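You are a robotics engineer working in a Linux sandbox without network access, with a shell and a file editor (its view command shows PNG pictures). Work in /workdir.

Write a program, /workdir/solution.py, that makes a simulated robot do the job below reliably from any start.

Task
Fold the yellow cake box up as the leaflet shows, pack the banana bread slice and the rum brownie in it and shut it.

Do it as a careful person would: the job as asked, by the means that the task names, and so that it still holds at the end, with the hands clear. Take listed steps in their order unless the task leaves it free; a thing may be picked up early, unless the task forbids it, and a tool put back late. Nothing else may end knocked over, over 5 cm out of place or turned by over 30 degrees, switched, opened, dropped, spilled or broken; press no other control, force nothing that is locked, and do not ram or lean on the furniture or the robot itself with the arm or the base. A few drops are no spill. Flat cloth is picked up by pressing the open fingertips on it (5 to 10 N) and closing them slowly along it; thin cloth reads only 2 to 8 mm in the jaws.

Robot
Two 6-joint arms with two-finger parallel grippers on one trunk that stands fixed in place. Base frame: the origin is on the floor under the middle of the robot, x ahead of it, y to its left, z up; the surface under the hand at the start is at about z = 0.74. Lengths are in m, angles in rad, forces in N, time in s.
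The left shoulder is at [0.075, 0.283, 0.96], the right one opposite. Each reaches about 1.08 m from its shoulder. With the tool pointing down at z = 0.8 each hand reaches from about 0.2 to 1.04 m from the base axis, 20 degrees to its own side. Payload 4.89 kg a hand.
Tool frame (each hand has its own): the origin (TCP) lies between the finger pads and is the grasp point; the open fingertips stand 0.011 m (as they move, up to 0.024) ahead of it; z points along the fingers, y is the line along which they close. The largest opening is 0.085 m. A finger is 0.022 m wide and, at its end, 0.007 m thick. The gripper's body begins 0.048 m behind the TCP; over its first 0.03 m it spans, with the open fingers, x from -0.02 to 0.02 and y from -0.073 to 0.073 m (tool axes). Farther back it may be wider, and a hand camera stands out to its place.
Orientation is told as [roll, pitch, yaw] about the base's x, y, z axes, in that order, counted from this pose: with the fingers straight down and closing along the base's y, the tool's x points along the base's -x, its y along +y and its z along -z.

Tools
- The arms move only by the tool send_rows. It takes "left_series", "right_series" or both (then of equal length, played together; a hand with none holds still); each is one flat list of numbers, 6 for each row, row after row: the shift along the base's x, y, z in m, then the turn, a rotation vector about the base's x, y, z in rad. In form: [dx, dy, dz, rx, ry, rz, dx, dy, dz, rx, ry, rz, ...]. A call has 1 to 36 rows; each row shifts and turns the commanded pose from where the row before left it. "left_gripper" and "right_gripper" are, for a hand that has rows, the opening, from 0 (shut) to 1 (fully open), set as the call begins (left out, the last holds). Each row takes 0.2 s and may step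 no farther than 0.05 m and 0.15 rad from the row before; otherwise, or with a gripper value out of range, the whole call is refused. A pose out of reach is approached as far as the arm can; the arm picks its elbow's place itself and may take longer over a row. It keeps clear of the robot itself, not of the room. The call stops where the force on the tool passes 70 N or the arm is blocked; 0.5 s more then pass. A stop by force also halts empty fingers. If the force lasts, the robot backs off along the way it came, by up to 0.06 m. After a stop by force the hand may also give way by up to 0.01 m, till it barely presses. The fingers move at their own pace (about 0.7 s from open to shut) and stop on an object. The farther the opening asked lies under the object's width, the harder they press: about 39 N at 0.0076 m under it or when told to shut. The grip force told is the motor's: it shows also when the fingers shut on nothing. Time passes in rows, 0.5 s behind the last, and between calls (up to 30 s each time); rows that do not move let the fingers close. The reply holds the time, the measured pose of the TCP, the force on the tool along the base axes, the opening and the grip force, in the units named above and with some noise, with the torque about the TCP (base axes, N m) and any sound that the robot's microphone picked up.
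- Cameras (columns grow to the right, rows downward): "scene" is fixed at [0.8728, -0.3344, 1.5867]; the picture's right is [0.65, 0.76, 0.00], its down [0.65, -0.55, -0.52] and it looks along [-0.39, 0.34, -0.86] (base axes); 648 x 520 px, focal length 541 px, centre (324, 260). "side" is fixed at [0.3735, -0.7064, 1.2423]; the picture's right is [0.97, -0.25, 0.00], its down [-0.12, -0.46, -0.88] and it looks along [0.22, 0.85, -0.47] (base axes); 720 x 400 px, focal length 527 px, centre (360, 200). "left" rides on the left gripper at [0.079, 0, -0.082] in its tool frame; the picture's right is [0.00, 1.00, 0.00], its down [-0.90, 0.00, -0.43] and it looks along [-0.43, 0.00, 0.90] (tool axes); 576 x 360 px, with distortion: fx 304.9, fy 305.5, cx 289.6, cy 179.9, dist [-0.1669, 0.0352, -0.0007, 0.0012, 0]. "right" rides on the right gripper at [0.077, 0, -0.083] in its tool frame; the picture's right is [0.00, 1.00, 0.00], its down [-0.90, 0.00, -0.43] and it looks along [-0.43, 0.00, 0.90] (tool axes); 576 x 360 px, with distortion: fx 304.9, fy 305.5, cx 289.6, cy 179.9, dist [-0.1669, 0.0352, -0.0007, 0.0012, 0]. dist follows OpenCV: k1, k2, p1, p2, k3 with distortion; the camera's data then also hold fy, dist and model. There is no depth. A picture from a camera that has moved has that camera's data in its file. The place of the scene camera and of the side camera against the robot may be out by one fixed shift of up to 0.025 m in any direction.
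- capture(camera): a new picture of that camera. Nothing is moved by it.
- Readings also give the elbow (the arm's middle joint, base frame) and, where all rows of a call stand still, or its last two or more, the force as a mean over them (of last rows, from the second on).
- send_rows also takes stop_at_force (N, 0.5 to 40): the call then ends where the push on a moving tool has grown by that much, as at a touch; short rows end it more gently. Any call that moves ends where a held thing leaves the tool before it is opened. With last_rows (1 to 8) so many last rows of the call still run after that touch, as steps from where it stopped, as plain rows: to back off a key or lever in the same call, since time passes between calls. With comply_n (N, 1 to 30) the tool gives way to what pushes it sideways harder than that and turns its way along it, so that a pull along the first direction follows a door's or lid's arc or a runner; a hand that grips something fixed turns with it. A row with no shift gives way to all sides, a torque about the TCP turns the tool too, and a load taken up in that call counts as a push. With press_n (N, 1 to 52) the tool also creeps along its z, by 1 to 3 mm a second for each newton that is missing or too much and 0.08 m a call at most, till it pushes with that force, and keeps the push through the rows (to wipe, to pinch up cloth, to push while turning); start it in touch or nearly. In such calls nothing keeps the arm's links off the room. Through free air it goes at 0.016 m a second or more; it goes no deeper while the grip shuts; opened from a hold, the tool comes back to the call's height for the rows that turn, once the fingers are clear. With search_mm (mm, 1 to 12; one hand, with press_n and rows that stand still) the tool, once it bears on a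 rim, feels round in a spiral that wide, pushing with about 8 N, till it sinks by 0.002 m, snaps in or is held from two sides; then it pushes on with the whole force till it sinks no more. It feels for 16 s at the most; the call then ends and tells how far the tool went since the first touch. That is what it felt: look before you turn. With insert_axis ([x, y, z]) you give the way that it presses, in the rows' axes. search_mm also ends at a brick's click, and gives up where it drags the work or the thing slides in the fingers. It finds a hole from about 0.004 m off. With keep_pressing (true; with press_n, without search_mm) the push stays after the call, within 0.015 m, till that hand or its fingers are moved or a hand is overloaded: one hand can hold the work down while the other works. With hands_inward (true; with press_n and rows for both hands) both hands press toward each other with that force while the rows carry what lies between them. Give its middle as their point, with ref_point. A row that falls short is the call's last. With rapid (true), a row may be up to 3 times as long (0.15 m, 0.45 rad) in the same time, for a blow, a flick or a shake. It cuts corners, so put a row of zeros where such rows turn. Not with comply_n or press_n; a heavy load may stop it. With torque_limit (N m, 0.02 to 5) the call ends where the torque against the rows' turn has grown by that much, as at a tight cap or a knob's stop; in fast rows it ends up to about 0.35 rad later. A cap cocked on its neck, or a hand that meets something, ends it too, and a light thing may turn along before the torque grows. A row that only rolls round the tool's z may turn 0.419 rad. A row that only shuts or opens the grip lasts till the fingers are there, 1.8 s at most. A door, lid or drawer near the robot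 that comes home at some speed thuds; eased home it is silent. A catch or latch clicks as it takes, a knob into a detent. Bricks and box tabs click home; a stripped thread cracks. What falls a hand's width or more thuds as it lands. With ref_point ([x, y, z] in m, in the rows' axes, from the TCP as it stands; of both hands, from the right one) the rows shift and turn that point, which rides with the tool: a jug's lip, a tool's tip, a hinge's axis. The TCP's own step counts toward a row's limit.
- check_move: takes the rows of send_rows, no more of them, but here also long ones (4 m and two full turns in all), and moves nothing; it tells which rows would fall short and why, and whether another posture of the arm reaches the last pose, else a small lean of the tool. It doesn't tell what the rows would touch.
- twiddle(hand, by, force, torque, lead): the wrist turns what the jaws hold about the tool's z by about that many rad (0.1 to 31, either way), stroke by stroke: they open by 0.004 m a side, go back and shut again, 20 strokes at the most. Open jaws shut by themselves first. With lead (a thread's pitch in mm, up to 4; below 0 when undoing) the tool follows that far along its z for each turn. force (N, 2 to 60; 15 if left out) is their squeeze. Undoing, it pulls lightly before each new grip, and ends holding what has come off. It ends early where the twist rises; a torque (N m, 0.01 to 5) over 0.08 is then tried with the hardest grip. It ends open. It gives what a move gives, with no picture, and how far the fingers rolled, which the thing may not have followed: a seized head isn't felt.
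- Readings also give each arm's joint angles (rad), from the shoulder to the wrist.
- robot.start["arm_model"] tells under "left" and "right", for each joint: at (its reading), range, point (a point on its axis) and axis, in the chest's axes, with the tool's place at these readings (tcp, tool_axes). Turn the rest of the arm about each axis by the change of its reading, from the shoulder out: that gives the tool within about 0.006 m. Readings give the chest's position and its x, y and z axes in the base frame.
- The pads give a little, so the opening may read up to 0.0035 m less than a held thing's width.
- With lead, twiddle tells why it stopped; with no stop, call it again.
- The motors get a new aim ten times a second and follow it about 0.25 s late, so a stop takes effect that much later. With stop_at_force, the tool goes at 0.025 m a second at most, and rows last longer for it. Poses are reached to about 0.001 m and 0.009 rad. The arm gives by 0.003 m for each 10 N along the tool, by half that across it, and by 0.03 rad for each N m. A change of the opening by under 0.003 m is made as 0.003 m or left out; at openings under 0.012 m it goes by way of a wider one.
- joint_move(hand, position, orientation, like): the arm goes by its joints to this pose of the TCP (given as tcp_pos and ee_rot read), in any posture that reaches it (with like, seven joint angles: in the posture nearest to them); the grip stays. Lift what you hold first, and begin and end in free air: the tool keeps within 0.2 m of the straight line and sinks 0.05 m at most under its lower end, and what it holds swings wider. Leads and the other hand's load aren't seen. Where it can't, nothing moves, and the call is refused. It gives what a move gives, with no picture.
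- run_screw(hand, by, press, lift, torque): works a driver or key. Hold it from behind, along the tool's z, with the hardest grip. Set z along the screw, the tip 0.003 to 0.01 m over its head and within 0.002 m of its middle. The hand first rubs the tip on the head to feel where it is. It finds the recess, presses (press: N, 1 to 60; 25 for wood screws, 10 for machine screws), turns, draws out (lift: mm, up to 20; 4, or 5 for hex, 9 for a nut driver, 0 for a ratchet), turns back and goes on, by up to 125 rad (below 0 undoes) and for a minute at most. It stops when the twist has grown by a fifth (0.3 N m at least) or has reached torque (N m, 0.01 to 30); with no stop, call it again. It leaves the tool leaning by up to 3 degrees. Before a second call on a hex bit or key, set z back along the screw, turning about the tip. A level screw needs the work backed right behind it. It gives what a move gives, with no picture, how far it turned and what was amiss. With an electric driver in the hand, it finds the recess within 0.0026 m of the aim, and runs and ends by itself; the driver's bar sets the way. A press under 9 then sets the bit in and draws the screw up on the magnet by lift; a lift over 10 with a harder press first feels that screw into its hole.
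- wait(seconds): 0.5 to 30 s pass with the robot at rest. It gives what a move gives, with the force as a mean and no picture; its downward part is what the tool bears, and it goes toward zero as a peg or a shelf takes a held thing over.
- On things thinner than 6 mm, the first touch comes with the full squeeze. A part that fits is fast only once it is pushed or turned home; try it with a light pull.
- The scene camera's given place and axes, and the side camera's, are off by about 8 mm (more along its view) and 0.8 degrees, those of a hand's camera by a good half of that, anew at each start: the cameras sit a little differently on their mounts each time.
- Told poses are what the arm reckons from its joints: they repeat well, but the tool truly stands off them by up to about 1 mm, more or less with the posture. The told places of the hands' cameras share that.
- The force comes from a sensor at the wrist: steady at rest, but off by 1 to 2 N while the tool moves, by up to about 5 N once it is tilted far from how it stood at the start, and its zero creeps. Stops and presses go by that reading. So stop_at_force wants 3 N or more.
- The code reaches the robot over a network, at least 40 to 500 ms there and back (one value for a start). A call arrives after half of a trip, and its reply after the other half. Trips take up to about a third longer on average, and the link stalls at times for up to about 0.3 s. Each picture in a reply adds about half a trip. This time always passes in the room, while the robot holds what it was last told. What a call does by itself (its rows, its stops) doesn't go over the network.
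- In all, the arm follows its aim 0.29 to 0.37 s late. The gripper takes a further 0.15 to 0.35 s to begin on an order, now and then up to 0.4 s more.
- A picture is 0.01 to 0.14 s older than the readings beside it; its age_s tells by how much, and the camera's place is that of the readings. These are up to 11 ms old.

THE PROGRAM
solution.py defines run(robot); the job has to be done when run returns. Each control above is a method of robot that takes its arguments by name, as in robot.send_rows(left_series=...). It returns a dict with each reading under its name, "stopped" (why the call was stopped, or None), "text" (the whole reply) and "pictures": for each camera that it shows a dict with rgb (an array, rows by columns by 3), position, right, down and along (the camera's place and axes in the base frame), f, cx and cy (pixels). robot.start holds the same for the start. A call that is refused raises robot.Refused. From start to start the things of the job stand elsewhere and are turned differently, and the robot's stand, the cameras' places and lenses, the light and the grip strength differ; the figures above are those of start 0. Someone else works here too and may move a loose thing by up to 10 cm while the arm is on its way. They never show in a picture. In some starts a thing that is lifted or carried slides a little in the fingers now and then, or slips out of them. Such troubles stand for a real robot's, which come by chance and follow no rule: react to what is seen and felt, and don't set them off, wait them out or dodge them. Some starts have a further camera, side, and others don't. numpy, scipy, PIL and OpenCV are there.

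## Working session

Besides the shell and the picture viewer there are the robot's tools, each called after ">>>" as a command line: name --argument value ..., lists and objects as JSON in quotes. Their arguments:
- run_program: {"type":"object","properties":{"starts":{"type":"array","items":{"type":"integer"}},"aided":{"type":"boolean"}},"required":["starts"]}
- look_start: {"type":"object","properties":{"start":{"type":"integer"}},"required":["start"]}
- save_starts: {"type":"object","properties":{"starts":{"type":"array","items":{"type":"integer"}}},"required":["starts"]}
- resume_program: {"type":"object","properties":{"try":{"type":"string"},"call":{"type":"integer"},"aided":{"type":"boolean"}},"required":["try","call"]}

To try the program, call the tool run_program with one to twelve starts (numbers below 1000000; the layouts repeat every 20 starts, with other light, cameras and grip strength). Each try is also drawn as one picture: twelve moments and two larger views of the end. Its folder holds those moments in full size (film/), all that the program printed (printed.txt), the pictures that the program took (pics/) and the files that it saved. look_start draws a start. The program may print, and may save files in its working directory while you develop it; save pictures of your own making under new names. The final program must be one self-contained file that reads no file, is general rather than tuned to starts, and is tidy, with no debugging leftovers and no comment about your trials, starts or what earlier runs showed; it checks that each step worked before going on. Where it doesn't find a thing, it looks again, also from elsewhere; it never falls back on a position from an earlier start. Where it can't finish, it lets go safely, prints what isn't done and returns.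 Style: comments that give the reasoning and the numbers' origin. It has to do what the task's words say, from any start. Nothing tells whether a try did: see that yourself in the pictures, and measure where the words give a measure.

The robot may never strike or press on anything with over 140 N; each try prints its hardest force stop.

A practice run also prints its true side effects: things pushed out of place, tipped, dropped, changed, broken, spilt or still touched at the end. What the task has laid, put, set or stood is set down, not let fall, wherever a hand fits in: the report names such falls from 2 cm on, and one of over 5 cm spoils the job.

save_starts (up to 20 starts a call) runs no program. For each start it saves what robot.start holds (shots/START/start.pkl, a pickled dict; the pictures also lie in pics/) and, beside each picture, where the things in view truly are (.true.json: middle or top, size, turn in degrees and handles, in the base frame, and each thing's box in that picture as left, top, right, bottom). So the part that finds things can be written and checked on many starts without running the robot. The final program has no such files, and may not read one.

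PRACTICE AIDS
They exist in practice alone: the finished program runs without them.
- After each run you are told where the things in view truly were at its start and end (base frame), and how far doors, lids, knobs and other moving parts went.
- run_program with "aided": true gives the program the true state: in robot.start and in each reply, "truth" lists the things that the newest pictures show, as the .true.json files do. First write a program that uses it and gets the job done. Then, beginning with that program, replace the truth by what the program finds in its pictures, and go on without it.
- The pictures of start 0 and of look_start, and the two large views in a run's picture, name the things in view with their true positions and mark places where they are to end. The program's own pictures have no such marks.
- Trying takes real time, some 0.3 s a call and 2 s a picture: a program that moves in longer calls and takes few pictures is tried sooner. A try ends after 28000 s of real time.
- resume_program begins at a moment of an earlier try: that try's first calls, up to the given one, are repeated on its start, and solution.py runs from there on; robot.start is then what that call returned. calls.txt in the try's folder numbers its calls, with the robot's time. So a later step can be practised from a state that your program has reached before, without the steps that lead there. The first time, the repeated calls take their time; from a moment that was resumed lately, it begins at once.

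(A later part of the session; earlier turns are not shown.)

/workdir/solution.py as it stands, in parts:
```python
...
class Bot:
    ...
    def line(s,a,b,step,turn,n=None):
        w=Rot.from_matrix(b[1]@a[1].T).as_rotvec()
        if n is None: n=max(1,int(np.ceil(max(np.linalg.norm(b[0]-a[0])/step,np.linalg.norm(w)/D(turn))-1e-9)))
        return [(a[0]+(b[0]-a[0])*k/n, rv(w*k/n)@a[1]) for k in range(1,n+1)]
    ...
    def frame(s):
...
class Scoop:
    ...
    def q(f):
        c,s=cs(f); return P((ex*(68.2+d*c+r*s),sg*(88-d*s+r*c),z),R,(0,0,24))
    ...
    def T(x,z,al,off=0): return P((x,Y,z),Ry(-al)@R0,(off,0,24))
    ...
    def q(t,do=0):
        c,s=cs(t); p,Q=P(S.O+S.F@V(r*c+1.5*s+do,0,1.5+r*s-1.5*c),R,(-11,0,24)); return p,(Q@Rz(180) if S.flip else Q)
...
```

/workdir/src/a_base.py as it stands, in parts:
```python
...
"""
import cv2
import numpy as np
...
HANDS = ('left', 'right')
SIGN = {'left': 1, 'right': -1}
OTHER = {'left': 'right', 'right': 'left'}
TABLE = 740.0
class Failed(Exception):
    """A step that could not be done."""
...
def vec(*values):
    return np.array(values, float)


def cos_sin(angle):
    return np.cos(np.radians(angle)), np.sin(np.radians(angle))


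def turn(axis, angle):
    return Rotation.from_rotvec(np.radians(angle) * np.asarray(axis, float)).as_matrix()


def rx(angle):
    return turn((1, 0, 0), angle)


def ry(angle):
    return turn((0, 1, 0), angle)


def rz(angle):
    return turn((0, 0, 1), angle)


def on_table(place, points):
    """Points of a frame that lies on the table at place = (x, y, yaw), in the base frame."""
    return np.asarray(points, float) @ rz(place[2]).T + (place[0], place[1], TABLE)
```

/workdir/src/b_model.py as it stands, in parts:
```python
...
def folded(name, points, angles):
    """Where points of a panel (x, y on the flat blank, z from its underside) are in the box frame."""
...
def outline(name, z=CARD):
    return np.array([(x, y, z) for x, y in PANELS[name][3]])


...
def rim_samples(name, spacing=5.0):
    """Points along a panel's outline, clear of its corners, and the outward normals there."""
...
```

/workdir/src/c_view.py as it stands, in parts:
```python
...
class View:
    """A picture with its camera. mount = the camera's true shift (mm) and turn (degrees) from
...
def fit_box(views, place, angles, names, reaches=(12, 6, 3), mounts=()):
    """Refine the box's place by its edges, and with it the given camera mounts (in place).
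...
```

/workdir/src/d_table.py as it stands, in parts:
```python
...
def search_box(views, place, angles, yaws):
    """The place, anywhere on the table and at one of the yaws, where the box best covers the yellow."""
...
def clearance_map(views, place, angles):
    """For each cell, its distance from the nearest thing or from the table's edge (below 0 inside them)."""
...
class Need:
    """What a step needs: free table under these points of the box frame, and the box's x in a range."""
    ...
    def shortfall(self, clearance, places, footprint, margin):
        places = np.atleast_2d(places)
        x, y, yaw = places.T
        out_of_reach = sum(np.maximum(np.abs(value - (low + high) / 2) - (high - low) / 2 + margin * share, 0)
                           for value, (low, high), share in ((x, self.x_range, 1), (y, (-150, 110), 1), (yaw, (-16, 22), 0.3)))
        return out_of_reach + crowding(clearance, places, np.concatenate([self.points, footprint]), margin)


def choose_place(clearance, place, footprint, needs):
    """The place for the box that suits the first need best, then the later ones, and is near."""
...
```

View /workdir/v/a.png

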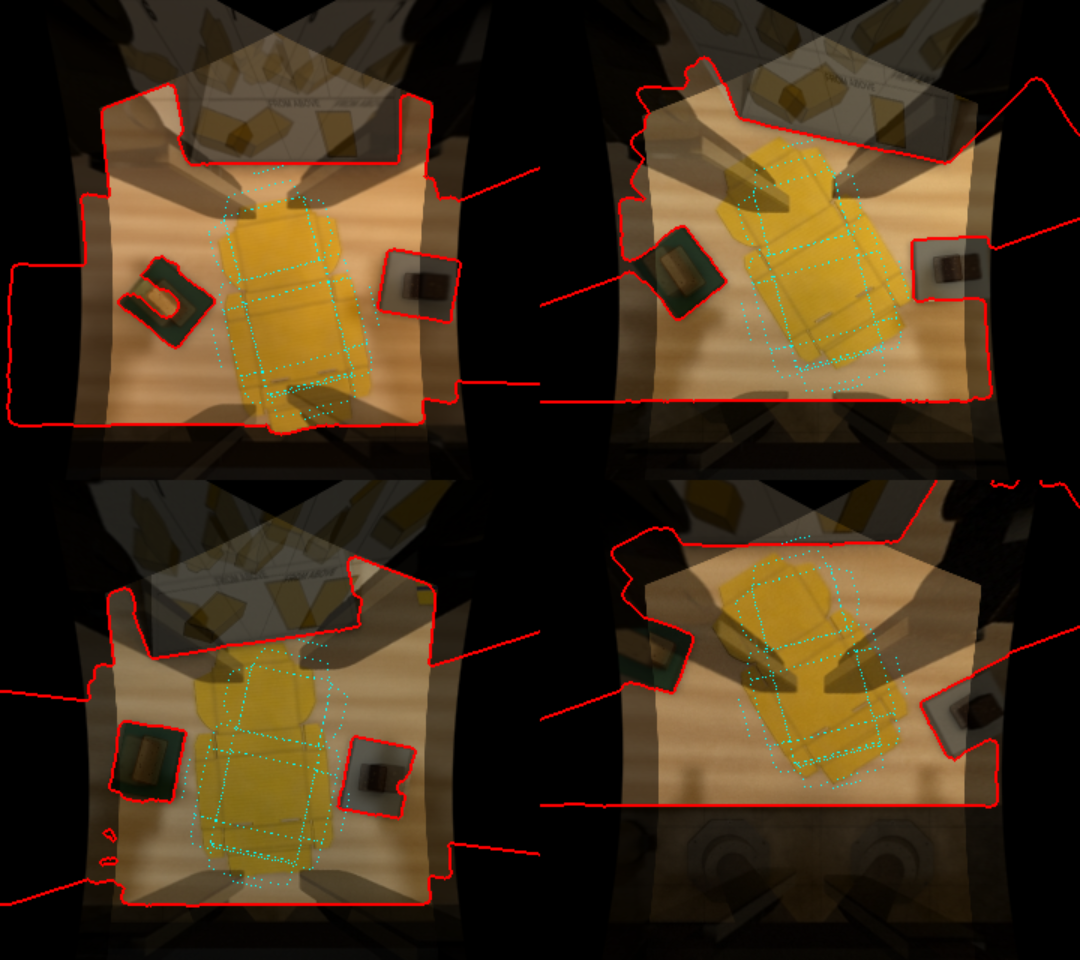

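```bash
cd /workdir && cat > src/e_arms.py <<'EOF'
# ---------------------------------------------------------------- the arms

class Pose:
    """A place of the TCP and the tool's axes."""

    def __init__(self, at, axes):
        self.at, self.axes = np.asarray(at, float), axes

    def shift(self, dx, dy, dz):
        return Pose(self.at + (dx, dy, dz), self.axes)

    def up(self, dz):
        return self.shift(0, 0, dz)

    def placed(self, place):
        return Pose(on_table(place, self.at), rz(place[2]) @ self.axes)

    def turn_to(self, other):
        return np.degrees(Rotation.from_matrix(other.axes @ self.axes.T).as_rotvec())

    def toward(self, other, share):
        return Pose(self.at + share * (other.at - self.at), turn(self.turn_to(other), share) @ self.axes)


def facing(heading, lean=0):
    """Fingers down, the camera's side toward the heading, and the wrist leaning that way."""
    return rz(heading) @ ry(lean) @ np.diag([1.0, -1.0, -1.0])


def tool_at(point, axes, spot):
    """The pose that brings this spot of the tool frame to the point."""
    return Pose(vec(*point) - axes @ vec(*spot), axes)


def tip_ahead(opening):
    """How far the fingertips stand ahead of the TCP: they swing on links 57 mm long."""
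    return 24 - 56.85 + np.sqrt(57.15 ** 2 - (opening / 2 - 5.9) ** 2)


# Spots of the shut fingers, 22 mm wide, and of the camera in the tool frame.
TIP = (0, 0, 24)
CAMERA_EDGE = (11, 0, 24)
FAR_EDGE = (-11, 0, 24)
CAMERA = (78, 0, -82)
OPEN = 85


class Arms:
    """Turns paths of poses in the base frame into the robot's rows."""

    def __init__(self, robot):
        self.robot = robot
        self.reply = robot.start
        self.aim = {hand: self.pose(hand) for hand in HANDS}
        self.clicks = 0

    def pose(self, hand):
        axes = Rotation.from_euler('xyz', self.reply[hand + '_ee_rot']).as_matrix() @ facing(180)
        return Pose(vec(*self.reply[hand + '_tcp_pos']) * 1000, axes)

    def force(self, hand):
        return vec(*self.reply.get(hand + '_mean force', self.reply[hand + '_ft_force']))

    def note(self, reply):
        self.reply = reply
        self.clicks += sum(line.count('click') for line in reply['text'].splitlines() if 'heard' in line)

    def wait(self, seconds):
        self.note(self.robot.wait(seconds=seconds))

    def move(self, paths, grips=None, step=40, swing=8, rest=0):
        """Take each hand through its poses, by at most step mm and swing degrees a row, then stand
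        for rest rows. grips are openings, set as the move begins."""
        rows = {}
        for hand in paths:
            # Presses and stops shift the robot's aim; an unloaded hand stands where it is aimed.
            if np.linalg.norm(self.force(hand)) < 3.2:
                self.aim[hand] = self.pose(hand)
            rows[hand] = [self.aim[hand]]
        for leg in range(max(map(len, paths.values()))):
            ends = {hand: (rows[hand][-1], path[min(leg, len(path) - 1)]) for hand, path in paths.items()}
            count = int(np.ceil(max(max(np.linalg.norm(b.at - a.at) / step, np.linalg.norm(a.turn_to(b)) / swing, 1)
                                    for a, b in ends.values())))
            for hand, (a, b) in ends.items():
                rows[hand] += [a.toward(b, (k + 1) / count) for k in range(count)]
        rows = {hand: poses[1:] + poses[-1:] * rest for hand, poses in rows.items()}
        orders = {hand + '_gripper': float(np.clip(opening / OPEN, 0, 1)) for hand, opening in (grips or {}).items()}
        while any(rows.values()):
            done = self.send({hand: poses[:36] for hand, poses in rows.items()}, orders)
            rows, orders = {hand: poses[done:] for hand, poses in rows.items()}, {}

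    def send(self, rows, orders):
        """One call; returns how many of its rows were done."""
        for hand, poses in rows.items():
            steps = [(*(b.at - a.at) / 1000, *np.radians(a.turn_to(b))) for a, b in zip([self.aim[hand]] + poses, poses)]
            orders = {**orders, hand + '_series': np.ravel(steps).tolist()}
        self.note(self.robot.send_rows(**orders))
        stopped = self.reply['stopped']
        for hand, poses in rows.items():
            # The arm gives 1 mm for 3 N, so under load it may rightly stand short of its aim.
            short = np.linalg.norm(self.pose(hand).at - poses[-1].at) > 8 + np.linalg.norm(self.force(hand)) / 2
            self.aim[hand] = self.pose(hand) if stopped or short else poses[-1]
            if short and not stopped:
                raise Failed(f'the {hand} hand could not reach its place')
        if not stopped:
            return 36
        if 'held thing' not in stopped:
            raise Failed(stopped)
        # That stop also comes when fingers merely slide off the card. Cakes are watched by the camera.
        return max(1, int(re.search(r'row (\d+)', stopped).group(1)) - 1)

    def press(self, hand, force):
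        """Press down with this force, and keep it up until the hand is moved again."""
        self.note(self.robot.send_rows(**{hand + '_series': [0.0] * 42}, press_n=force, keep_pressing=True,
                                       insert_axis=[0, 0, -1]))

    def lift(self, hands, height):
        """Straight up from wherever the hands stand, to at least this height over the table."""
        for hand in hands:
            self.aim[hand] = self.pose(hand)
        self.move({hand: [self.aim[hand].up(max(TABLE + height - self.aim[hand].at[2], 15))] for hand in hands},
                  step=30, rest=1)
        for hand in hands:
            self.aim[hand] = self.pose(hand)
EOF
sed -i 's/^import cv2$/import re\n\nimport cv2/' src/a_base.py
cat > src/f_shapes.py <<'EOF'
# ---------------------------------------------------------------- how the fingers meet the card

def leaning_tip(point, heading, lean):
    """The shut fingers press on the point, while the wrist leans out of the other hand's way."""
    return tool_at(point, facing(heading, lean), CAMERA_EDGE)


class Scoop:
    """Poses that get under the edge of a panel that lies flat on the table, and fold it up.

    The open fingers stand side by side on the table along the edge. One is pushed against the
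    edge and raises it by friction; the other slips into the gap and carries the panel round.
    The camera looks at the panel, or stands over it where the hand points away from the robot.
    """

    GAP = 6.0  # twice the card's thickness

    def __init__(self, crease, heading, length, opening, lead=1):
        self.crease, self.heading, self.length = vec(*crease, 0), heading, length
        self.opening, self.lead = opening, lead
        self.half_span = opening / 2 + 3.3
        self.bite = 3.2  # the arm and the holding hand give this much under a push of 10 N
        self.roll = np.degrees(np.arcsin(self.GAP / 2 / self.half_span))

    def pose(self, out, z, lean, roll, yaw, finger):
        """The first (+1) or second (-1) finger's inner edge is that far out from the crease, at
        height z; roll lifts the first finger and yaw puts it ahead."""
        side = finger * self.lead * self.half_span
        axes = rz(self.heading) @ ry(lean) @ rx(self.lead * roll) @ rz(self.lead * yaw) @ facing(0)
        pose = tool_at(self.crease + rz(self.heading) @ (out, side, z), axes, (-11, -side, tip_ahead(self.opening)))
        return Pose(pose.at, axes @ rz(180)) if self.heading == 0 else pose

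    def beside(self, gap, z=-0.5):
        """The first finger, that far outside the edge."""
        return self.pose(self.length + gap, z, -5, -1, 7, 1)

    def slip_under(self):
        out = self.length - self.bite - 0.4
        poses = [self.pose(out, (self.GAP + 0.2) * k - 0.5, -5, (self.roll + 1) * k - 1, 7, 1) for k in np.linspace(0.2, 1, 5)]
        poses += [self.pose(out, self.GAP - 0.3, -5 * k, self.roll, 7 * k, 1) for k in (0.66, 0.33, 0)]
        return poses + [self.pose(out, -0.3, 0, self.roll, -6 * k, -1) for k in (0.33, 0.66, 1)]

    def at(self, angle, most_lean=20):
        """The pose that holds the panel at this angle: first its edge rides on the leaning finger,
        later the fingertip pushes its face."""
        c, s = cos_sin(angle)
        rise = self.length * s - (self.GAP - 1)
        lean = min(most_lean, np.degrees(np.arcsin(np.clip(rise / 26, 0, 1)))) * np.interp(angle, (80, 110), (1, 0.4))
        overlap = np.interp(angle + most_lean, (62, 88), (self.GAP - 1, 11))
        reach = self.length - np.interp(angle + lean, (45, 65), (self.bite, 0))
        out, z = vec(reach * c + 1.5 * s, 1.5 + reach * s - 1.5 * c) - overlap * vec(*cos_sin(max(90 - lean, angle)))
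        return self.pose(out, max(z, -0.3), lean, self.roll * np.interp(rise, (2, 14), (1, 0)),
                         np.interp(rise, (14, 26), (-6, 0)), -1)

    def arc(self, end, most_lean=20):
        """From the gap up to the end angle; the edge rises slowly while it can still slip off."""
        angles = [np.degrees(np.arcsin((self.GAP - 1) / self.length))]
        while angles[-1] < end:
            angles.append(min(end, angles[-1] + np.degrees(np.interp(angles[-1], (20, 50), (2, 4.5)) / self.length)))
        return [self.at(angle, most_lean) for angle in angles[1:]]

    def back(self, start, end, most_lean=20):
        return [self.at(angle, most_lean) for angle in np.linspace(start, end, 9)[1:]]


def behind_ear(hand, end, angle):
    """The shut fingers behind an ear (end = -1 front, +1 back) that is folded by this angle."""
    c, s = cos_sin(angle)
    return tool_at((end * (68.2 + 34 * c + 14 * s), SIGN[hand] * (88 - 34 * s + 14 * c), 14), facing(90 * SIGN[hand]), TIP)


def across(point, lean, opening, finger=0, y=-5):
    """Jaws that close along the box's x, leaning toward the robot. The point (x, z) is that of the
    near fingertip (+1), the far one (-1) or the middle between them."""
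    return tool_at((point[0], y, point[1]), ry(-lean) @ facing(-90), (0, finger * opening / 2, tip_ahead(opening)))


def on_panel(name, x, **angles):
    """The point (x, z) of a panel's outer face that lay at x on the flat blank."""
    return folded(name, (x, 0, 0), angles)[::2]


def fork(front, inner, clear=0, opening=5):
    """The jaws astride the inner wall, 8 mm beyond its crease; inner counts from the flat."""
    point = on_panel('inner', -131.8 - clear, front=front, inner=inner - front) + 1.5 * vec(*cos_sin(90 - inner))
    return across(point, 90 - inner, opening)
EOF
cat > src/g_job.py <<'EOF'
# ---------------------------------------------------------------- the job

# The fingers need 31 mm of bare table outside an edge that they scoop. Nearer than x = 415 the
# wrist meets the trunk while it rolls the front wall; beyond 520 the flap is out of reach.
ROOM = {hand: Need((380, 640), ((-38, 163 * s), (38, 163 * s))) for hand, s in SIGN.items()}
ROOM['front'] = Need((415, 640), ((-182, -28), (-182, 28)))
ROOM['flap'] = Need((370, 520), ((317, -58), (317, 0)))
ROOM.update({hand + ' wing': Need((370, 560), ((165, 151 * s), (225, 151 * s))) for hand, s in SIGN.items()})


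class Job:
    def __init__(self, robot):
        self.arms = Arms(robot)
        self.mounts = {hand: np.zeros(6) for hand in HANDS}
        self.place = vec(480, 0, 0)  # only where the search looks first
        self.angles = {}  # the panels that are folded, and by how much
        self.clearance = None

    # ---- moving and looking, in the box frame

    def go(self, hand, *poses, grip=None, **options):
        self.arms.move({hand: [pose.placed(self.place) for pose in poses]},
                       None if grip is None else {hand: grip}, **options)

    def force(self, hand):
        return self.arms.force(hand) @ rz(self.place[2])

    def picture(self, hand):
        return View(self.arms.robot.capture(camera=hand)['pictures'][hand], self.mounts[hand])

    def view_from(self, hand, eye, heading, lean):
        self.go(hand, tool_at(eye, facing(heading, lean), CAMERA), grip=OPEN, rest=1)
        return self.picture(hand)

    def stand_back(self, y=260):
        """Both hands high up beside the box, their cameras looking in."""
        self.arms.lift(HANDS, 130)
        level = vec(*self.place[:2], np.clip(self.place[2], -15, 15))
        self.arms.move({hand: [tool_at((30, y * s, 390), facing(90 * s), CAMERA).placed(level)]
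                        for hand, s in SIGN.items()}, dict.fromkeys(HANDS, OPEN), rest=1)

    def steady_panels(self):
        """The panels whose place follows from the box's alone."""
        flat = [name for name in PANELS if not folded(name, outline(name, 0), self.angles)[:, 2].any()]
        return flat + (['front', 'rim'] if self.angles.get('inner') == 90 else [])

    def locate(self):
        """Find the box anew, wherever it has got to."""
        for y in (260, 200, 340):
            self.stand_back(y)
            views = [self.picture(hand) for hand in HANDS]
            place, share = fit_box(views, self.place, self.angles, self.steady_panels())
            if share < 0.6:
                place = search_box(views, self.place, self.angles, np.arange(-75.0, 76, 3))
                place, share = fit_box(views, place, self.angles, self.steady_panels(), (14, 8, 4))
            if share > (0.25 if self.clearance is None else 0.5):
                self.place = place
                return views
        raise Failed('the box is not to be seen')

    def survey(self):
        """Map the table, and set the cameras' mounts right: views of the same edges from three
        sides tell a camera's error from the box's place."""
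        views = self.locate()
        for hand, s in SIGN.items():
            self.go(OTHER[hand], tool_at((0, -430 * s, 400), facing(-90 * s), CAMERA))
            views += [self.view_from(hand, (40, 190 * s, 300), 90 * s, 12),
                      self.view_from(hand, (-70, 30 * s, 330), 180, 0),
                      self.view_from(hand, (60, -90 * s, 340), -100 * s, -5)]
            self.go(hand, *(tool_at((0, 260 * s, 400), facing(heading), CAMERA) for heading in (180, 90 * s)))
        self.place, share = fit_box(views, self.place, self.angles, self.steady_panels(), (14, 8, 4, 3),
                                    list(self.mounts.values()))
        if share < 0.6:
            raise Failed('the pictures of the box do not agree')
        self.clearance = clearance_map(views, self.place, self.angles)

    def look_again(self, hand, names=None):
        """Measure the box from the working hand's side, now that the other hand holds it."""
        view = self.view_from(hand, (40, 190 * SIGN[hand], 300), 90 * SIGN[hand], 12)
        place, share = fit_box([view], self.place, self.angles, names or self.steady_panels(), (12, 6, 3))
        if share < 0.45:
            raise Failed('the box is not where it was')
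        self.place = place

    def hold(self, hand, pose, force=25):
        """25 N keep the box from sliding under the other hand's 10 N."""
        self.go(hand, pose.up(110), pose.up(10), grip=0)
        self.go(hand, pose.up(-1), step=4)
        self.arms.press(hand, force)

    # ---- making room

    def make_room(self, *needs):
        """Slide the box until the first of these needs is met."""
        needs = [ROOM[name] for name in needs]
        footprint = np.concatenate([rim_samples(name, 14)[0][:, :2] for name in self.steady_panels()
                                    if not self.angles.get(name) and name != 'rim' or 'front' not in self.angles and name == 'rim'])
        for _ in range(4):
            now = needs[0].shortfall(self.clearance, self.place, footprint, 1)[0]
            if now == 0:
                return
            goal = choose_place(self.clearance, self.place, footprint, needs)
            if needs[0].shortfall(self.clearance, goal, footprint, 1)[0] > now - 1:
                return
            self.slide(goal)
            self.locate()

    def slide(self, goal):
        """Drag the box under both hands' fingertips. A panel rubs on the table at its corners, so
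        only fingers near opposite corners of the blank have the leverage to turn it."""
        far = 'left' if self.place[2] + goal[2] > 0 else 'right'
        s = SIGN[far]
        near_spot = (-25, -45 * s, CARD) if self.angles else (-58, -70 * s, CARD)
        fingers = {far: leaning_tip((232, 55 * s, CARD), 90 * s, 0 if self.place[0] > 540 else 8),
                   OTHER[far]: leaning_tip(near_spot, -90 * s, 8)}
        start = self.place
        # The fingers' give swallows the first 3 mm.
        goal = goal + np.append(3 * (goal - start)[:2] / max(np.linalg.norm((goal - start)[:2]), 3), 0)
        self.arms.move({hand: [pose.up(z).placed(start) for z in (110, 8)] for hand, pose in fingers.items()},
                       dict.fromkeys(HANDS, 0))
        self.arms.move({hand: [pose.up(-5.5).placed(start)] for hand, pose in fingers.items()}, step=3, rest=2)
        self.arms.move({hand: [pose.up(-5.5).placed(start + k * (goal - start)) for k in (0.25, 0.5, 0.75, 1)]
                        for hand, pose in fingers.items()}, step=6, rest=1)
        self.place = goal

    # ---- folding

    def get_under(self, hand, scoop):
        self.go(hand, scoop.beside(4, 110), scoop.beside(4, 8), grip=scoop.opening, rest=2)
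        free = self.force(hand)
        self.go(hand, scoop.beside(4, -2), step=3, rest=3)
        if (self.force(hand) - free)[2] > 13:
            raise Failed('the finger came down on something other than the table')
        touch = scoop.beside(4, 0)
        scoop.crease[2] = np.clip(self.arms.pose(hand).at[2] - TABLE - touch.at[2], -2, 1.5)
        outward = rz(scoop.heading)[:, 0]
        self.go(hand, *(scoop.beside(gap) for gap in (2, 0, -1.5, -scoop.bite)), rest=3)
        for _ in range(3):
            push = (self.force(hand) - free) @ outward
            if 7 < push < 14:
                break
            scoop.length -= np.clip((10 - push) / 3.5, -2, 2)
            self.go(hand, scoop.beside(-scoop.bite), rest=3)
        self.go(hand, *scoop.slip_under(), rest=1)

    def fold_side(self, hand):
        s = SIGN[hand]
        self.make_room(hand, OTHER[hand], 'front')
        self.hold(OTHER[hand], leaning_tip((0, -15 * s, CARD), -90 * s, 20))
        self.look_again(hand)
        scoop = Scoop((0, 86.5 * s), 90 * s, 45.3, 50, -s)
        self.get_under(hand, scoop)
        # A crease keeps half of its fold at once, and 0.59 of it when it is held for a while.
        self.go(hand, *scoop.arc(145), rest=1)
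        self.arms.wait(12)
        self.go(hand, *scoop.back(145, 60))
        self.angles[hand + ' side'] = 82

    def fold_ears(self, hand):
        self.hold(OTHER[hand], leaning_tip((0, -25 * SIGN[hand], CARD), -90 * SIGN[hand], 22))
        self.look_again(hand)
        # The front ear must lie close to the front wall, or the inner wall sweeps it into the box.
        for end, name, angle, seconds, kept in ((-1, 'front', 155, 0, 80), (1, 'back', 160, 12, 93)):
            start = behind_ear(hand, end, -28)
            self.go(hand, start.up(70), start, grip=0, step=25)
            self.go(hand, *(behind_ear(hand, end, a) for a in np.linspace(-28, angle, 20)[1:]), rest=2)
            if seconds:
                self.arms.wait(seconds)
            self.go(hand, *(behind_ear(hand, end, a) for a in np.linspace(angle, 55, 6)[1:]),
                    behind_ear(hand, end, 55).up(70), step=25)
            self.angles[f'{hand} {name} ear'] = kept

    def raise_front(self):
        self.make_room('front')
        self.hold('left', leaning_tip((30, 12, CARD), 90, 25))
        self.look_again('right')
        scoop = Scoop((-71.5, 0), 180, 95.3, 30)
        self.get_under('right', scoop)
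        self.go('right', *scoop.arc(95), rest=1)
        self.go('right', *scoop.back(95, 36), scoop.at(36).shift(-20, 0, 0), scoop.at(36).shift(-20, 0, 80))
        self.angles['front'] = 46

    def roll_front(self):
        """Roll the inner wall over the ears until its tabs click into the floor's slots."""
        self.hold('left', leaning_tip((30, 12, CARD), 90, 25))
        self.look_again('right')
        # Pushed as a whole, the roll would give at the rim's first crease and drag the ears in. So
        # the second crease is bent first, between the jaws; a crease that was bent once stays softer.
        self.go('right', fork(46, 48, 65).up(50), fork(46, 48, 65), grip=50)
        self.go('right', fork(46, 48), step=15, rest=1)
        self.go('right', fork(46, 48), grip=5, rest=5)
        bends = vec((46, 48), (30, 85), (18, 105), (14, 115), (14, 122))
        self.go('right', *(fork(*b) for b in np.concatenate(np.linspace(bends[:-1], bends[1:], 5, axis=1)[:, 1:])), rest=10)
        self.go('right', *(fork(*b) for b in np.linspace((14, 122), (42, 92), 7)[1:]), rest=1)
        self.go('right', fork(42, 92), grip=45, rest=4)
        self.go('right', fork(42, 92, 55))

        def push(front, rim, inner, lean):
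            return across(on_panel('inner', -157.3, front=front, rim=rim, inner=inner), lean, 45, -1)

        self.go('right', push(30, 0, 45, 42).up(40), push(30, 0, 45, 42))
        for bend in ((45, 0, 50, 42), (58, 2, 56, 42), (70, 4, 62, 42), (80, 6, 68, 40), (88, 8, 72, 35), (89, 12, 88, 22),
                     (89, 25, 90, 8), (89, 33, 90, 3), (89, 42, 90, 0), (89, 50, 90, 0), (89, 60, 90, 0)):
            self.go('right', push(*bend), step=5, swing=4, rest=2)
        for opening, x, z in ((30, -58, 20), (20, -63, 16), (14, -66, 14)):
            self.go('right', across((x, z), 0, opening), grip=opening, step=3, rest=4)
        # The pinch leaves the roll a little high; pressed down, its tabs find the slots.
        self.arms.lift(['left'], 100)
        self.arms.clicks = 0
        rim = leaning_tip((-68, 62, 54), 90, 38)
        self.go('left', rim.up(30), rim.up(6))
        self.go('left', rim.up(-2), step=3, rest=1)
        self.arms.press('left', 35)
        self.go('right', across((-68.2, 14), 0, 10), grip=0, rest=4)
        self.go('right', across((-68, 14), 0, 25), grip=25, rest=4)
        self.angles.update({'front': 90, 'rim': 90, 'inner': 90, 'left front ear': 90, 'right front ear': 90})
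        print('clicks', self.arms.clicks)


def run(robot):
    job = Job(robot)
    try:
        job.survey()
        for step, *arguments in ((job.fold_side, 'right'), (job.fold_side, 'left'), (job.fold_ears, 'left'),
                                 (job.fold_ears, 'right'), (job.raise_front,), (job.roll_front,)):
            step(*arguments)
            job.locate()
    except Failed as failure:
        print('Not done:', failure)
        job.arms.lift(HANDS, 150)
EOF
cat > dev/tail.py <<'EOF'


# ================================================================ DEV ONLY
import sys, pickle, traceback
np.set_printoptions(precision=1, suppress=True, linewidth=200)
_run, _Job = run, Job
class Job(_Job):
    def __init__(self, robot):
        _Job.__init__(self, robot); Spy.job = self
class Spy:
    job = None
    def __init__(s, robot):
        s.r = robot; s.start = robot.start; s.Refused = robot.Refused; s.n = 0; s.log = open('log.txt', 'w'); s.seen = {}; s.T = {}; s.stage = None; s.take(robot.start)
    def take(s, reply):
        out = []
        for t in reply.get('truth', []):
            s.T[t['name']] = t
            if 'now' in t:
                k = ''.join(w[0] for w in t['name'].split()[3:]).upper() + ('d' if t['name'].endswith(' lid') else '')
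                if abs(t['now'] - s.seen.get(k, 0)) > 0.9: out.append(k + f"={t['now']:.0f}"); s.seen[k] = t['now']
        b = [t for t in reply.get('truth', []) if t['name'] == 'yellow cake box']
        if b and s.job:
            b = b[0]; p = s.job.place; q = (vec(*b['centre']) * 1000 - (p[0], p[1], 741.5)) @ rz(p[2]); ya = (b['yaw'] + 90 - p[2] + 180) % 360 - 180
            if np.abs(q).max() > 1.6 or abs(ya) > 1 or b['tilt']: out.append(f"box={q.round(0)},{ya:.0f},{b['tilt']}")
        return ' '.join(sorted(out))
    def where(s):
        fr = [f for f in traceback.extract_stack() if f.name not in ('go', 'move', 'send', 'call', 'where', 'wait', 'picture', '<listcomp>', '<module>') and f.filename == run.__code__.co_filename]
        return '/'.join(f.name for f in fr if f.name not in ('run', 'attempt')) + f':{fr[-1].lineno}'
    def __getattr__(s, name):
        def call(**kw):
            r = getattr(s.r, name)(**kw); s.n += 1; w = s.where(); j = s.job
            o = f'[{s.n}] {w}'
            if name == 'capture':
                if SAVE: pickle.dump(dict(pic={**r['pictures'][kw['camera']], 'rgb': cv2.imencode('.png', r['pictures'][kw['camera']]['rgb'])[1]}, hand=kw['camera'], truth=r.get('truth'), place=j.place, angles=dict(j.angles), mounts=j.mounts, where=w, seen=dict(s.seen)), open(f'p{s.n:03d}.pkl', 'wb'))
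                o += f' CAP {kw["camera"]} place={j.place}'
            for h in HANDS:
                if h + '_series' in kw:
                    R = Rotation.from_euler('xyz', r[h + '_ee_rot']).as_matrix() @ facing(180)
                    tip = (vec(*r[h + '_tcp_pos']) * 1000 + R[:, 2] * tip_ahead(r[h + '_opening'] * 1000) - (*j.place[:2], TABLE)) @ rz(j.place[2])
                    F = vec(*r.get(h + '_mean force', r[h + '_ft_force'])) @ rz(j.place[2])
                    o += f" {h[0]}({tip[0]:.0f} {tip[1]:.0f} {tip[2]:.1f}) F({F[0]:.0f} {F[1]:.0f} {F[2]:.0f}) w{r[h + '_opening'] * 1000:.0f}/{r[h + '_grip_force']:.0f}"
            if r.get('stopped'): o += ' STOP ' + r['stopped'][:110]
            o += ''.join(' ' + l[:80] for l in r.get('text', '').splitlines() if 'heard' in l)
            if name == 'send_rows': s.text = r['text']
            print(o, '|', s.take(r), file=s.log, flush=True)
            return r
        return call
SAVE = True
def run(robot):
    spy = Spy(robot)
    try: _run(spy)
    finally:
        print(spy.n, 'calls', ' '.join(f'{k}={v:.0f}' for k, v in sorted(spy.seen.items())))
EOF
cat > build.sh <<'EOF'
#!/bin/bash
# build.sh dev|final [extra dev file]
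cd /workdir
python3 - "$@" <<'PY'
import sys,glob
s='\n\n'.join(open(f).read().rstrip()+'\n' for f in sorted(glob.glob('src/*.py')))
if sys.argv[1]=='dev':
    s+=open('dev/tail.py').read()+''.join(open(f).read() for f in sys.argv[2:])
compile(s,'solution.py','exec'); open('solution.py','w').write(s); print(len(s.splitlines()),'lines')
PY
EOF
chmod +x build.sh; ./build.sh dev
```

```text
860 lines
```

>>> run_program --starts '[13]' --aided true

```text
start 13: the program ran to its end; ended at 100 s after 41 calls; force stops 0; side effects: none; picture: runs/049_start13/film.png
truly, at the start (base frame, m): yellow cake box middle [0.496, -0.035, 0.741], turned -58.0 degrees; banana bread slice middle [0.504, 0.252, 0.757], turned 34.0 degrees; yellow cake box inside top [0.497, -0.034, 0.743], turned -58.0 degrees; rum brownie middle [0.509, -0.275, 0.758], turned -83.0 degrees; green cake board middle [0.504, 0.252, 0.744], turned 38.0 degrees; yellow cake box left lid wing middle [0.603, 0.147, 0.741], turned to 0.0 degrees (shut 90.0, open 0.0); yellow cake box left back ear middle [0.519, 0.107, 0.741], turned to 0.0 degrees (shut 90.0, open 0.0); yellow cake box lid middle [0.652, 0.061, 0.741], turned to 0.0 degrees (shut 90.0, open 0.0); white cake board middle [0.509, -0.275, 0.744], turned -87.0 degrees; yellow cake box lid flap middle [0.724, 0.105, 0.741], turned to 0.0 degrees (shut 90.0, open 0.0); yellow cake box left side middle [0.439, 0.058, 0.741], turned to 0.0 degrees (shut 90.0, open 0.0); yellow cake box back wall middle [0.576, 0.014, 0.741], turned to -0.0 degrees (shut 90.0, open 0.0); bar towel middle [0.922, -0.398, 0.766], its own corners [[0.862, -0.406, 0.742], [0.894, -0.509, 0.749], [0.967, -0.414, 0.757], [0.847, -0.293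, 0.744]], 19% lying open; box leaflet middle [0.857, -0.088, 0.873], turned -102.0 degrees; yellow cake box right side middle [0.553, -0.128, 0.741], turned to 0.0 degrees (shut 90.0, open 0.0); yellow cake box right front ear middle [0.47, -0.179, 0.741], turned to -0.0 degrees (shut 90.0, open 0.0)
truly, at the end (base frame, m): yellow cake box middle [0.474, -0.022, 0.742], turned -71.0 degrees; banana bread slice middle [0.504, 0.252, 0.757], turned 34.0 degrees; yellow cake box inside top [0.475, -0.021, 0.743], turned -71.0 degrees; rum brownie middle [0.509, -0.275, 0.758], turned -83.0 degrees; yellow cake box right side middle [0.503, -0.106, 0.764], turned to 83.5 degrees (shut 90.0, open 0.0); yellow cake box right back ear middle [0.591, -0.076, 0.764], turned to -0.8 degrees (shut 90.0, open 0.0); yellow cake box right front ear middle [0.411, -0.138, 0.764], turned to -0.8 degrees (shut 90.0, open 0.0); yellow cake box front wall middle [0.384, -0.052, 0.742], turned to 0.0 degrees (shut 90.0, open 0.0); yellow cake box left side middle [0.438, 0.082, 0.742], turned to 0.0 degrees (shut 90.0, open 0.0); yellow cake box back wall middle [0.563, 0.009, 0.742], turned to 0.0 degrees (shut 90.0, open 0.0); yellow cake box wall top middle [0.36, -0.061, 0.742], turned to -0.0 degrees (shut 90.0, open 0.0); white cake board middle [0.509, -0.275, 0.744], turned -87.0 degrees; yellow cake box left back ear middle [0.527, 0.112, 0.742], turned to 0.0 degrees (shut 90.0, open 0.0); yellow cake box left front ear middle [0.347, 0.05, 0.742], turned to 0.0 degrees (shut 90.0, open 0.0); yellow cake box inner wall middle [0.336, -0.069, 0.742], turned to -0.0 degrees (shut 90.0, open 0.0); yellow cake box lid middle [0.647, 0.038, 0.742], turned to -0.0 degrees (shut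 90.0, open 0.0)
truly, parts that move: yellow cake box left lid wing turns from 90 (shut) to 0 (open) degrees: 0 at the start, 0 to 0.1 on the way, 0.1 at the end; yellow cake box left back ear turns from 90 (shut) to 0 (open) degrees: 0 at the start, 0 to 0 on the way, 0 at the end; yellow cake box lid turns from 90 (shut) to 0 (open) degrees: 0 at the start, 0 to 0 on the way, -0 at the end; yellow cake box lid flap turns from 90 (shut) to 0 (open) degrees: 0 at the start, 0 to 0.1 on the way, 0.1 at the end; yellow cake box left side turns from 90 (shut) to 0 (open) degrees: 0 at the start, 0 to 0 on the way, 0 at the end; yellow cake box back wall turns from 90 (shut) to 0 (open) degrees: -0 at the start, -0 to -0 on the way, 0 at the end; yellow cake box right side turns from 90 (shut) to 0 (open) degrees: 0 at the start, 0 to 140.3 on the way, 83.5 at the end; yellow cake box right front ear turns from 90 (shut) to 0 (open) degrees: -0 at the start, -12.4 to -0 on the way, -0.8 at the end
Not done: the left hand could not reach its place
41 calls RBE=-1 RFE=-1 RS=84
```

```bash
cd /workdir && tail -n 27 runs/049_start13/log.txt; wc -l src/*.py
```

```text
[15] survey/view_from:610 CAP right place=[497.3 -36.3  31.1] | box=[-0.  2. -0.],1,0
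[16] survey/view_from:609 r(8 -30 236.9) F(0 -0 0) w85/0 | box=[-0.  2. -0.],1,0
[17] survey/view_from:610 CAP right place=[497.3 -36.3  31.1] | box=[-0.  2. -0.],1,0
[18] survey/view_from:609 r(72 22 240.3) F(-0 -1 -0) w85/0 | box=[-0.  2. -0.],1,0
[19] survey/view_from:610 CAP right place=[497.3 -36.3  31.1] | box=[-0.  2. -0.],1,0
[20] survey:647 r(0 -182 307.2) F(0 -0 0) w85/0 | box=[-0.  2. -0.],1,0
[21] fold_side/make_room/slide:696 l(232 44 11.8) F(-0 0 -0) w0/22 r(-58 -60 12.9) F(-0 -0 0) w0/22 | 
[22] fold_side/make_room/slide:698 l(232 44 3.9) F(-2 2 11) w0/18 r(-58 -59 3.8) F(-3 -0 13) w0/18 | 
[23] fold_side/make_room/slide:699 l(225 13 3.8) F(-0 4 11) w0/18 r(-80 -23 3.9) F(4 -4 11) w0/18 | box=[-10.  21.   0.],-12,0
[24] fold_side/make_room/locate/stand_back/lift:484 l(232 44 101.6) F(-0 0 0) w0/22 r(-58 -59 101.4) F(-0 -1 0) w0/22 | 
[25] fold_side/make_room/locate/stand_back:616 l(40 180 296.1) F(-0 -0 0) w85/0 r(21 -184 297.1) F(-0 0 0) w85/0 | 
[26] fold_side/make_room/locate:628 CAP left place=[472.2 -21.5  18. ] | 
[27] fold_side/make_room/locate:628 CAP right place=[472.2 -21.5  18. ] | 
[28] fold_side/hold:664 l(0 4 16.8) F(-0 -0 0) w0/22 | 
[29] fold_side/hold:665 l(0 5 6.5) F(-1 0 3) w0/17 | 
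[30] fold_side/hold/press:477 l(0 5 6.0) F(-4 3 22) w0/18 | 
[31] fold_side/look_again/view_from:609 r(40 -94 225.1) F(0 -1 1) w85/0 | 
[32] fold_side/look_again/view_from:610 CAP right place=[472.3 -21.8  19. ] | 
[33] fold_side/get_under:706 r(2 -151 9.5) F(0 -0 -0) w50/0 | 
[34] fold_side/get_under:708 r(1 -150 1.4) F(-1 -0 2) w50/0 | 
[35] fold_side/get_under:714 r(2 -146 1.4) F(-0 -8 4) w50/0 | 
[36] fold_side/get_under:721 r(-1 -145 2.5) F(-0 -8 4) w50/0 | RS=7 box=[ 2. -1. -0.],0,0
[37] fold_side:731 r(1 -74 22.2) F(-1 -7 6) w51/1 | RBE=-9 RFE=-9 RS=139 box=[ 2. -1. -0.],0,0
[38] fold_side:732 | RBE=-12 RFE=-12 RS=140 box=[ 2. -1. -0.],0,0
[39] fold_side:733 r(0 -117 26.7) F(-0 -0 1) w50/0 | RBE=-1 RFE=-1 RS=84 box=[ 2. -1. -0.],0,0
[40] locate/stand_back/lift:484 l(0 5 97.5) F(-1 -0 -1) w0/23 r(1 -118 109.8) F(-0 -1 0) w50/0 | box=[ 2. -1.  0.],0,0
[41] lift:484 l(0 5 127.6) F(-1 0 -0) w0/23 r(1 -118 130.5) F(-0 -1 0) w50/0 | box=[ 2. -1.  0.],0,0
   53 src/a_base.py
   73 src/b_model.py
  135 src/c_view.py
   97 src/d_table.py
  124 src/e_arms.py
   86 src/f_shapes.py
  230 src/g_job.py
  798 total
```

```bash
cd /workdir && python3 - <<'EOF'
s=open('src/e_arms.py').read()
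old=s[s.index("        for hand in hands:\n            self.aim[hand] = self.pose(hand)\n        self.move("):]
new='''        for hand in hands:
            self.aim[hand] = self.pose(hand).up(-self.force(hand)[2] / 3)
        self.move({hand: [self.pose(hand).up(max(TABLE + height - self.pose(hand).at[2], 15))] for hand in hands},
                  step=30, rest=1)
        for hand in hands:
            self.aim[hand] = self.pose(hand)
'''
s=s.replace(old,new); open('src/e_arms.py','w').write(s)
EOF
./build.sh dev
```

```text
860 lines
```

>>> run_program --starts '[16]' --aided true

```text
start 16: the program ran to its end; ended at 384 s after 154 calls; force stops 0; side effects: none; picture: runs/050_start16/film.png
truly, at the start (base frame, m): yellow cake box middle [0.43, 0.012, 0.741], turned -85.0 degrees; banana bread slice middle [0.487, 0.24, 0.757], turned -15.0 degrees; yellow cake box inside top [0.432, 0.012, 0.743], turned -85.0 degrees; rum brownie middle [0.452, -0.209, 0.758], turned -7.0 degrees; white cake board middle [0.452, -0.209, 0.744], turned -11.0 degrees; yellow cake box right back ear middle [0.533, -0.088, 0.741], turned to 0.0 degrees (shut 90.0, open 0.0); yellow cake box right side middle [0.44, -0.097, 0.741], turned to 0.0 degrees (shut 90.0, open 0.0); yellow cake box right lid wing middle [0.624, -0.07, 0.741], turned to 0.0 degrees (shut 90.0, open 0.0); green cake board middle [0.487, 0.24, 0.744], turned -11.0 degrees; yellow cake box left lid wing middle [0.607, 0.127, 0.741], turned to 0.0 degrees (shut 90.0, open 0.0); yellow cake box right front ear middle [0.344, -0.105, 0.741], turned to -0.0 degrees (shut 90.0, open 0.0); box leaflet middle [0.815, 0.04, 0.873], turned -81.0 degrees; yellow cake box back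 wall middle [0.524, 0.02, 0.741], turned to -0.0 degrees (shut 90.0, open 0.0); yellow cake box lid middle [0.613, 0.028, 0.741], turned to 0.0 degrees (shut 90.0, open 0.0); yellow cake box left back ear middle [0.514, 0.129, 0.741], turned to 0.0 degrees (shut 90.0, open 0.0); yellow cake box front wall middle [0.336, 0.004, 0.741], turned to -0.0 degrees (shut 90.0, open 0.0)
truly, at the end (base frame, m): yellow cake box middle [0.423, 0.012, 0.742], turned -88.0 degrees; banana bread slice middle [0.487, 0.24, 0.757], turned -15.0 degrees; yellow cake box inside top [0.424, 0.012, 0.743], turned -88.0 degrees; rum brownie middle [0.452, -0.209, 0.758], turned -7.0 degrees; yellow cake box left side middle [0.419, 0.099, 0.764], turned to 88.9 degrees (shut 90.0, open 0.0); yellow cake box right side middle [0.426, -0.075, 0.764], turned to 88.9 degrees (shut 90.0, open 0.0); white cake board middle [0.452, -0.209, 0.744], turned -11.0 degrees; yellow cake box left back ear middle [0.487, 0.076, 0.764], turned to 94.3 degrees (shut 90.0, open 0.0); green cake board middle [0.487, 0.24, 0.744], turned -11.0 degrees; yellow cake box right back ear middle [0.491, -0.047, 0.764], turned to 95.5 degrees (shut 90.0, open 0.0); yellow cake box left front ear middle [0.352, 0.068, 0.765], turned to 89.6 degrees (shut 90.0, open 0.0); yellow cake box right front ear middle [0.357, -0.049, 0.765], turned to 89.6 degrees (shut 90.0, open 0.0); yellow cake box wall top middle [0.354, 0.01, 0.787], turned to 83.8 degrees (shut 90.0, open 0.0); yellow cake box inner wall middle [0.358, 0.01, 0.765], turned to 95.2 degrees (shut 90.0, open 0.0); yellow cake box front wall middle [0.351, 0.009, 0.764], turned to 89.4 degrees (shut 90.0, open 0.0); yellow cake box left lid wing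 middle [0.605, 0.119, 0.742], turned to 0.0 degrees (shut 90.0, open 0.0)
truly, parts that move: yellow cake box right back ear turns from 90 (shut) to 0 (open) degrees: 0 at the start, -10.5 to 159.7 on the way, 95.5 at the end; yellow cake box right side turns from 90 (shut) to 0 (open) degrees: 0 at the start, 0 to 139.5 on the way, 88.9 at the end; yellow cake box right lid wing turns from 90 (shut) to 0 (open) degrees: 0 at the start, 0 to 0 on the way, 0 at the end; yellow cake box left lid wing turns from 90 (shut) to 0 (open) degrees: 0 at the start, 0 to 0 on the way, 0 at the end; yellow cake box right front ear turns from 90 (shut) to 0 (open) degrees: -0 at the start, -10.5 to 154.8 on the way, 89.6 at the end; yellow cake box back wall turns from 90 (shut) to 0 (open) degrees: -0 at the start, -0.1 to 0.5 on the way, -0.1 at the end; yellow cake box lid turns from 90 (shut) to 0 (open) degrees: 0 at the start, 0 to 0 on the way, 0 at the end; yellow cake box left back ear turns from 90 (shut) to 0 (open) degrees: 0 at the start, -12.6 to 157.9 on the way, 94.3 at the end
clicks 2
154 calls FW=90 IW=96 LBE=94 LFE=90 LS=88 RBE=96 RFE=90 RS=88 WT=84
```

```bash
cd /workdir; grep -E "slide|get_under" runs/050_start16/log.txt | cut -c1-150 | sed 's/make_room\///' | grep -vE ":(696|698|706) " ; grep -E "roll_front|raise_front:" runs/050_start16/log.txt | cut -c1-150; tail -2 runs/050_start16/log.txt
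```

```text
[23] fold_side/slide:699 l(-60 99 4.2) F(-1 -5 13) w0/14 r(207 -55 4.2) F(5 2 10) w0/14 | box=[-11.  24.  -1.],-8,0
[34] fold_side/get_under:708 r(1 -150 1.5) F(-0 -0 4) w50/1 | 
[35] fold_side/get_under:714 r(2 -145 1.7) F(-0 -7 2) w50/0 | 
[36] fold_side/get_under:721 r(-2 -143 2.9) F(1 -7 3) w50/0 | RS=7
[46] fold_side/slide:699 l(235 43 4.1) F(2 -0 10) w0/14 r(-9 -73 4.2) F(-5 6 14) w0/14 | box=[  8. -21.  -0.],5,0
[57] fold_side/get_under:708 l(2 150 1.5) F(-1 1 5) w51/1 | 
[58] fold_side/get_under:714 l(2 146 1.7) F(-0 11 5) w50/0 | 
[59] fold_side/get_under:721 l(-1 145 2.4) F(-0 9 3) w50/0 | LS=7
[105] raise_front/get_under:708 r(-184 -1 1.4) F(-1 -1 5) w31/0 | 
[106] raise_front/get_under:714 r(-179 -1 1.5) F(-6 -0 4) w30/0 | 
[107] raise_front/get_under:720 r(-179 -1 1.4) F(-9 -0 5) w30/0 | 
[108] raise_front/get_under:721 r(-177 3 3.1) F(-9 -0 3) w30/0 | FW=3 IW=1 WT=2
[109] raise_front:756 r(-119 -0 72.7) F(-3 -0 0) w30/0 | FW=56 IW=7 WT=8
[110] raise_front:756 r(-76 0 81.6) F(-2 2 -0) w30/0 | FW=88 IW=6 LFE=89 RFE=89 WT=7
[111] raise_front:757 r(-176 -0 126.1) F(-0 0 -1) w30/0 | FW=43 IW=1 LFE=79 RFE=81 WT=1
[116] roll_front/hold:664 l(30 2 17.7) F(0 1 1) w0/19 | 
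[117] roll_front/hold:665 l(30 2 7.4) F(-0 0 3) w0/14 | 
[118] roll_front/hold/press:477 l(30 2 7.0) F(-4 2 22) w0/14 | 
[119] roll_front/look_again/view_from:609 r(40 -94 225.3) F(-1 -1 -0) w85/0 | 
[120] roll_front/look_again/view_from:610 CAP right place=[423.4  11.5   2. ] | 
[121] roll_front:766 r(-158 -4 95.9) F(-0 1 1) w50/0 | box=[ 1.  2. -1.],-0,0
[122] roll_front:767 r(-115 -5 47.0) F(-0 1 1) w50/0 | box=[ 1.  2. -1.],-0,0
[123] roll_front:768 r(-113 -5 44.9) F(-0 1 1) w6/0 | FW=44 box=[ 1.  2. -1.],-0,0
[124] roll_front:770 r(-117 -5 24.0) F(-2 -2 3) w4/0 | FW=23 IW=86 WT=11 box=[ 1.  2. -1.],-0,0
[125] roll_front:771 r(-109 -5 44.4) F(2 -1 -3) w4/2 | FW=43 IW=46 WT=1 box=[ 1.  2. -1.],-0,0
[126] roll_front:772 r(-109 -5 47.2) F(0 0 -1) w45/0 | box=[ 1.  2. -1.],-0,0
[127] roll_front:773 r(-108 -5 101.9) F(-0 -0 -1) w45/0 | box=[ 1.  2. -1.],-0,0
[128] roll_front:778 r(-143 -5 44.8) F(-0 1 0) w45/0 | box=[ 1.  2. -1.],-0,0
[129] roll_front:781 r(-124 -5 56.9) F(-1 1 -0) w45/0 | FW=48 box=[ 1.  2. -1.],-0,0
[130] roll_front:781 r(-102 -4 61.2) F(-1 1 0) w45/0 | FW=61 IW=52 LFE=81 WT=2 box=[ 1.  2. -1.],-0,0
[131] roll_front:781 r(-82 -6 59.7) F(-1 1 1) w45/0 | FW=72 IW=57 LFE=85 RFE=85 WT=4 box=[ 1.  2. -1.],-0,0
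[132] roll_front:781 r(-67 -5 55.2) F(-2 2 1) w45/0 | FW=82 IW=64 LFE=87 RFE=87 WT=5 box=[ 2.  2. -1.],-0,0
[133] roll_front:781 r(-58 -5 48.8) F(-2 1 1) w45/1 | FW=89 IW=71 LFE=89 RFE=89 WT=7 box=[ 2.  2. -1.],-0,0
[134] roll_front:781 r(-58 -5 42.1) F(-0 2 4) w46/2 | FW=90 IW=86 LFE=91 RFE=90 WT=9 box=[ 2.  2. -1.],-0,0
[135] roll_front:781 r(-59 -4 41.3) F(0 0 11) w46/3 | IW=96 LS=80 RS=80 box=[ 2.  2. -1.],-0,0
[136] roll_front:781 r(-61 -5 39.0) F(1 0 11) w46/2 | IW=102 LS=81 RS=81 WT=11 box=[ 2.  2. -1.],-0,0
[137] roll_front:781 r(-62 -5 35.9) F(3 0 13) w47/4 | IW=107 LS=82 RS=82 WT=14 box=[ 2.  2. -1.],-0,0
[138] roll_front:781 r(-64 -5 31.6) F(4 -0 14) w47/4 | IW=111 LFE=90 LS=83 RFE=90 RS=83 WT=18 box=[ 2.  2. -1.],-0,0
[139] roll_front:781 r(-68 -5 26.8) F(4 -1 14) w46/4 | IW=114 LS=84 RS=84 WT=25 box=[ 2.  2. -1.],-0,0
[140] roll_front:783 r(-57 -5 20.7) F(1 1 2) w31/1 | IW=115 WT=27 box=[ 2.  2. -1.],-0,0
[141] roll_front:783 r(-62 -5 16.6) F(7 -2 4) w20/2 STOP stopped in row 7 (right hand): the held thing left the tool; the commanded pose is now the me
[142] roll_front:783 r(-62 -5 16.5) F(5 -1 1) w21/3 | box=[ 2.  2. -1.],-0,0
[143] roll_front:783 r(-64 -5 14.3) F(7 -0 0) w16/3 STOP stopped in row 6 (right hand): the held thing left the tool; the commanded pose is now the me
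[144] roll_front:783 r(-65 -5 14.4) F(4 0 -1) w15/2 STOP stopped in row 1 (right hand): the held thing left the tool; the commanded pose is now the me
[145] roll_front/lift:484 l(29 4 77.0) F(1 0 0) w0/20 | IW=122 box=[-0.  2.  1.],-0,0
[146] roll_front:788 l(-68 53 67.1) F(1 1 1) w0/19 | box=[-0.  2.  1.],-0,1
[147] roll_front:789 l(-68 53 59.0) F(1 1 2) w0/20 | box=[-0.  2.  1.],-0,0
[148] roll_front/press:477 l(-66 52 55.7) F(2 -0 26) w0/14 | IW=98 LS=88 RS=88 WT=73 box=[ 1.  2. -1.],-0,0
[149] roll_front:791 r(-68 -5 13.7) F(1 -2 -1) w9/19 | IW=106 WT=74 box=[-0.  2.  1.],-0,0
[150] roll_front:792 r(-68 -5 14.6) F(-0 0 -1) w26/0 heard: click, click | IW=96 WT=84 box=[-0.  2.  1.],-0,0
[153] locate:628 CAP left place=[423.5  10.    2.3] | box=[-0.  2.  1.],-0,0
[154] locate:628 CAP right place=[423.5  10.    2.3] | box=[-0.  2.  1.],-0,0
```

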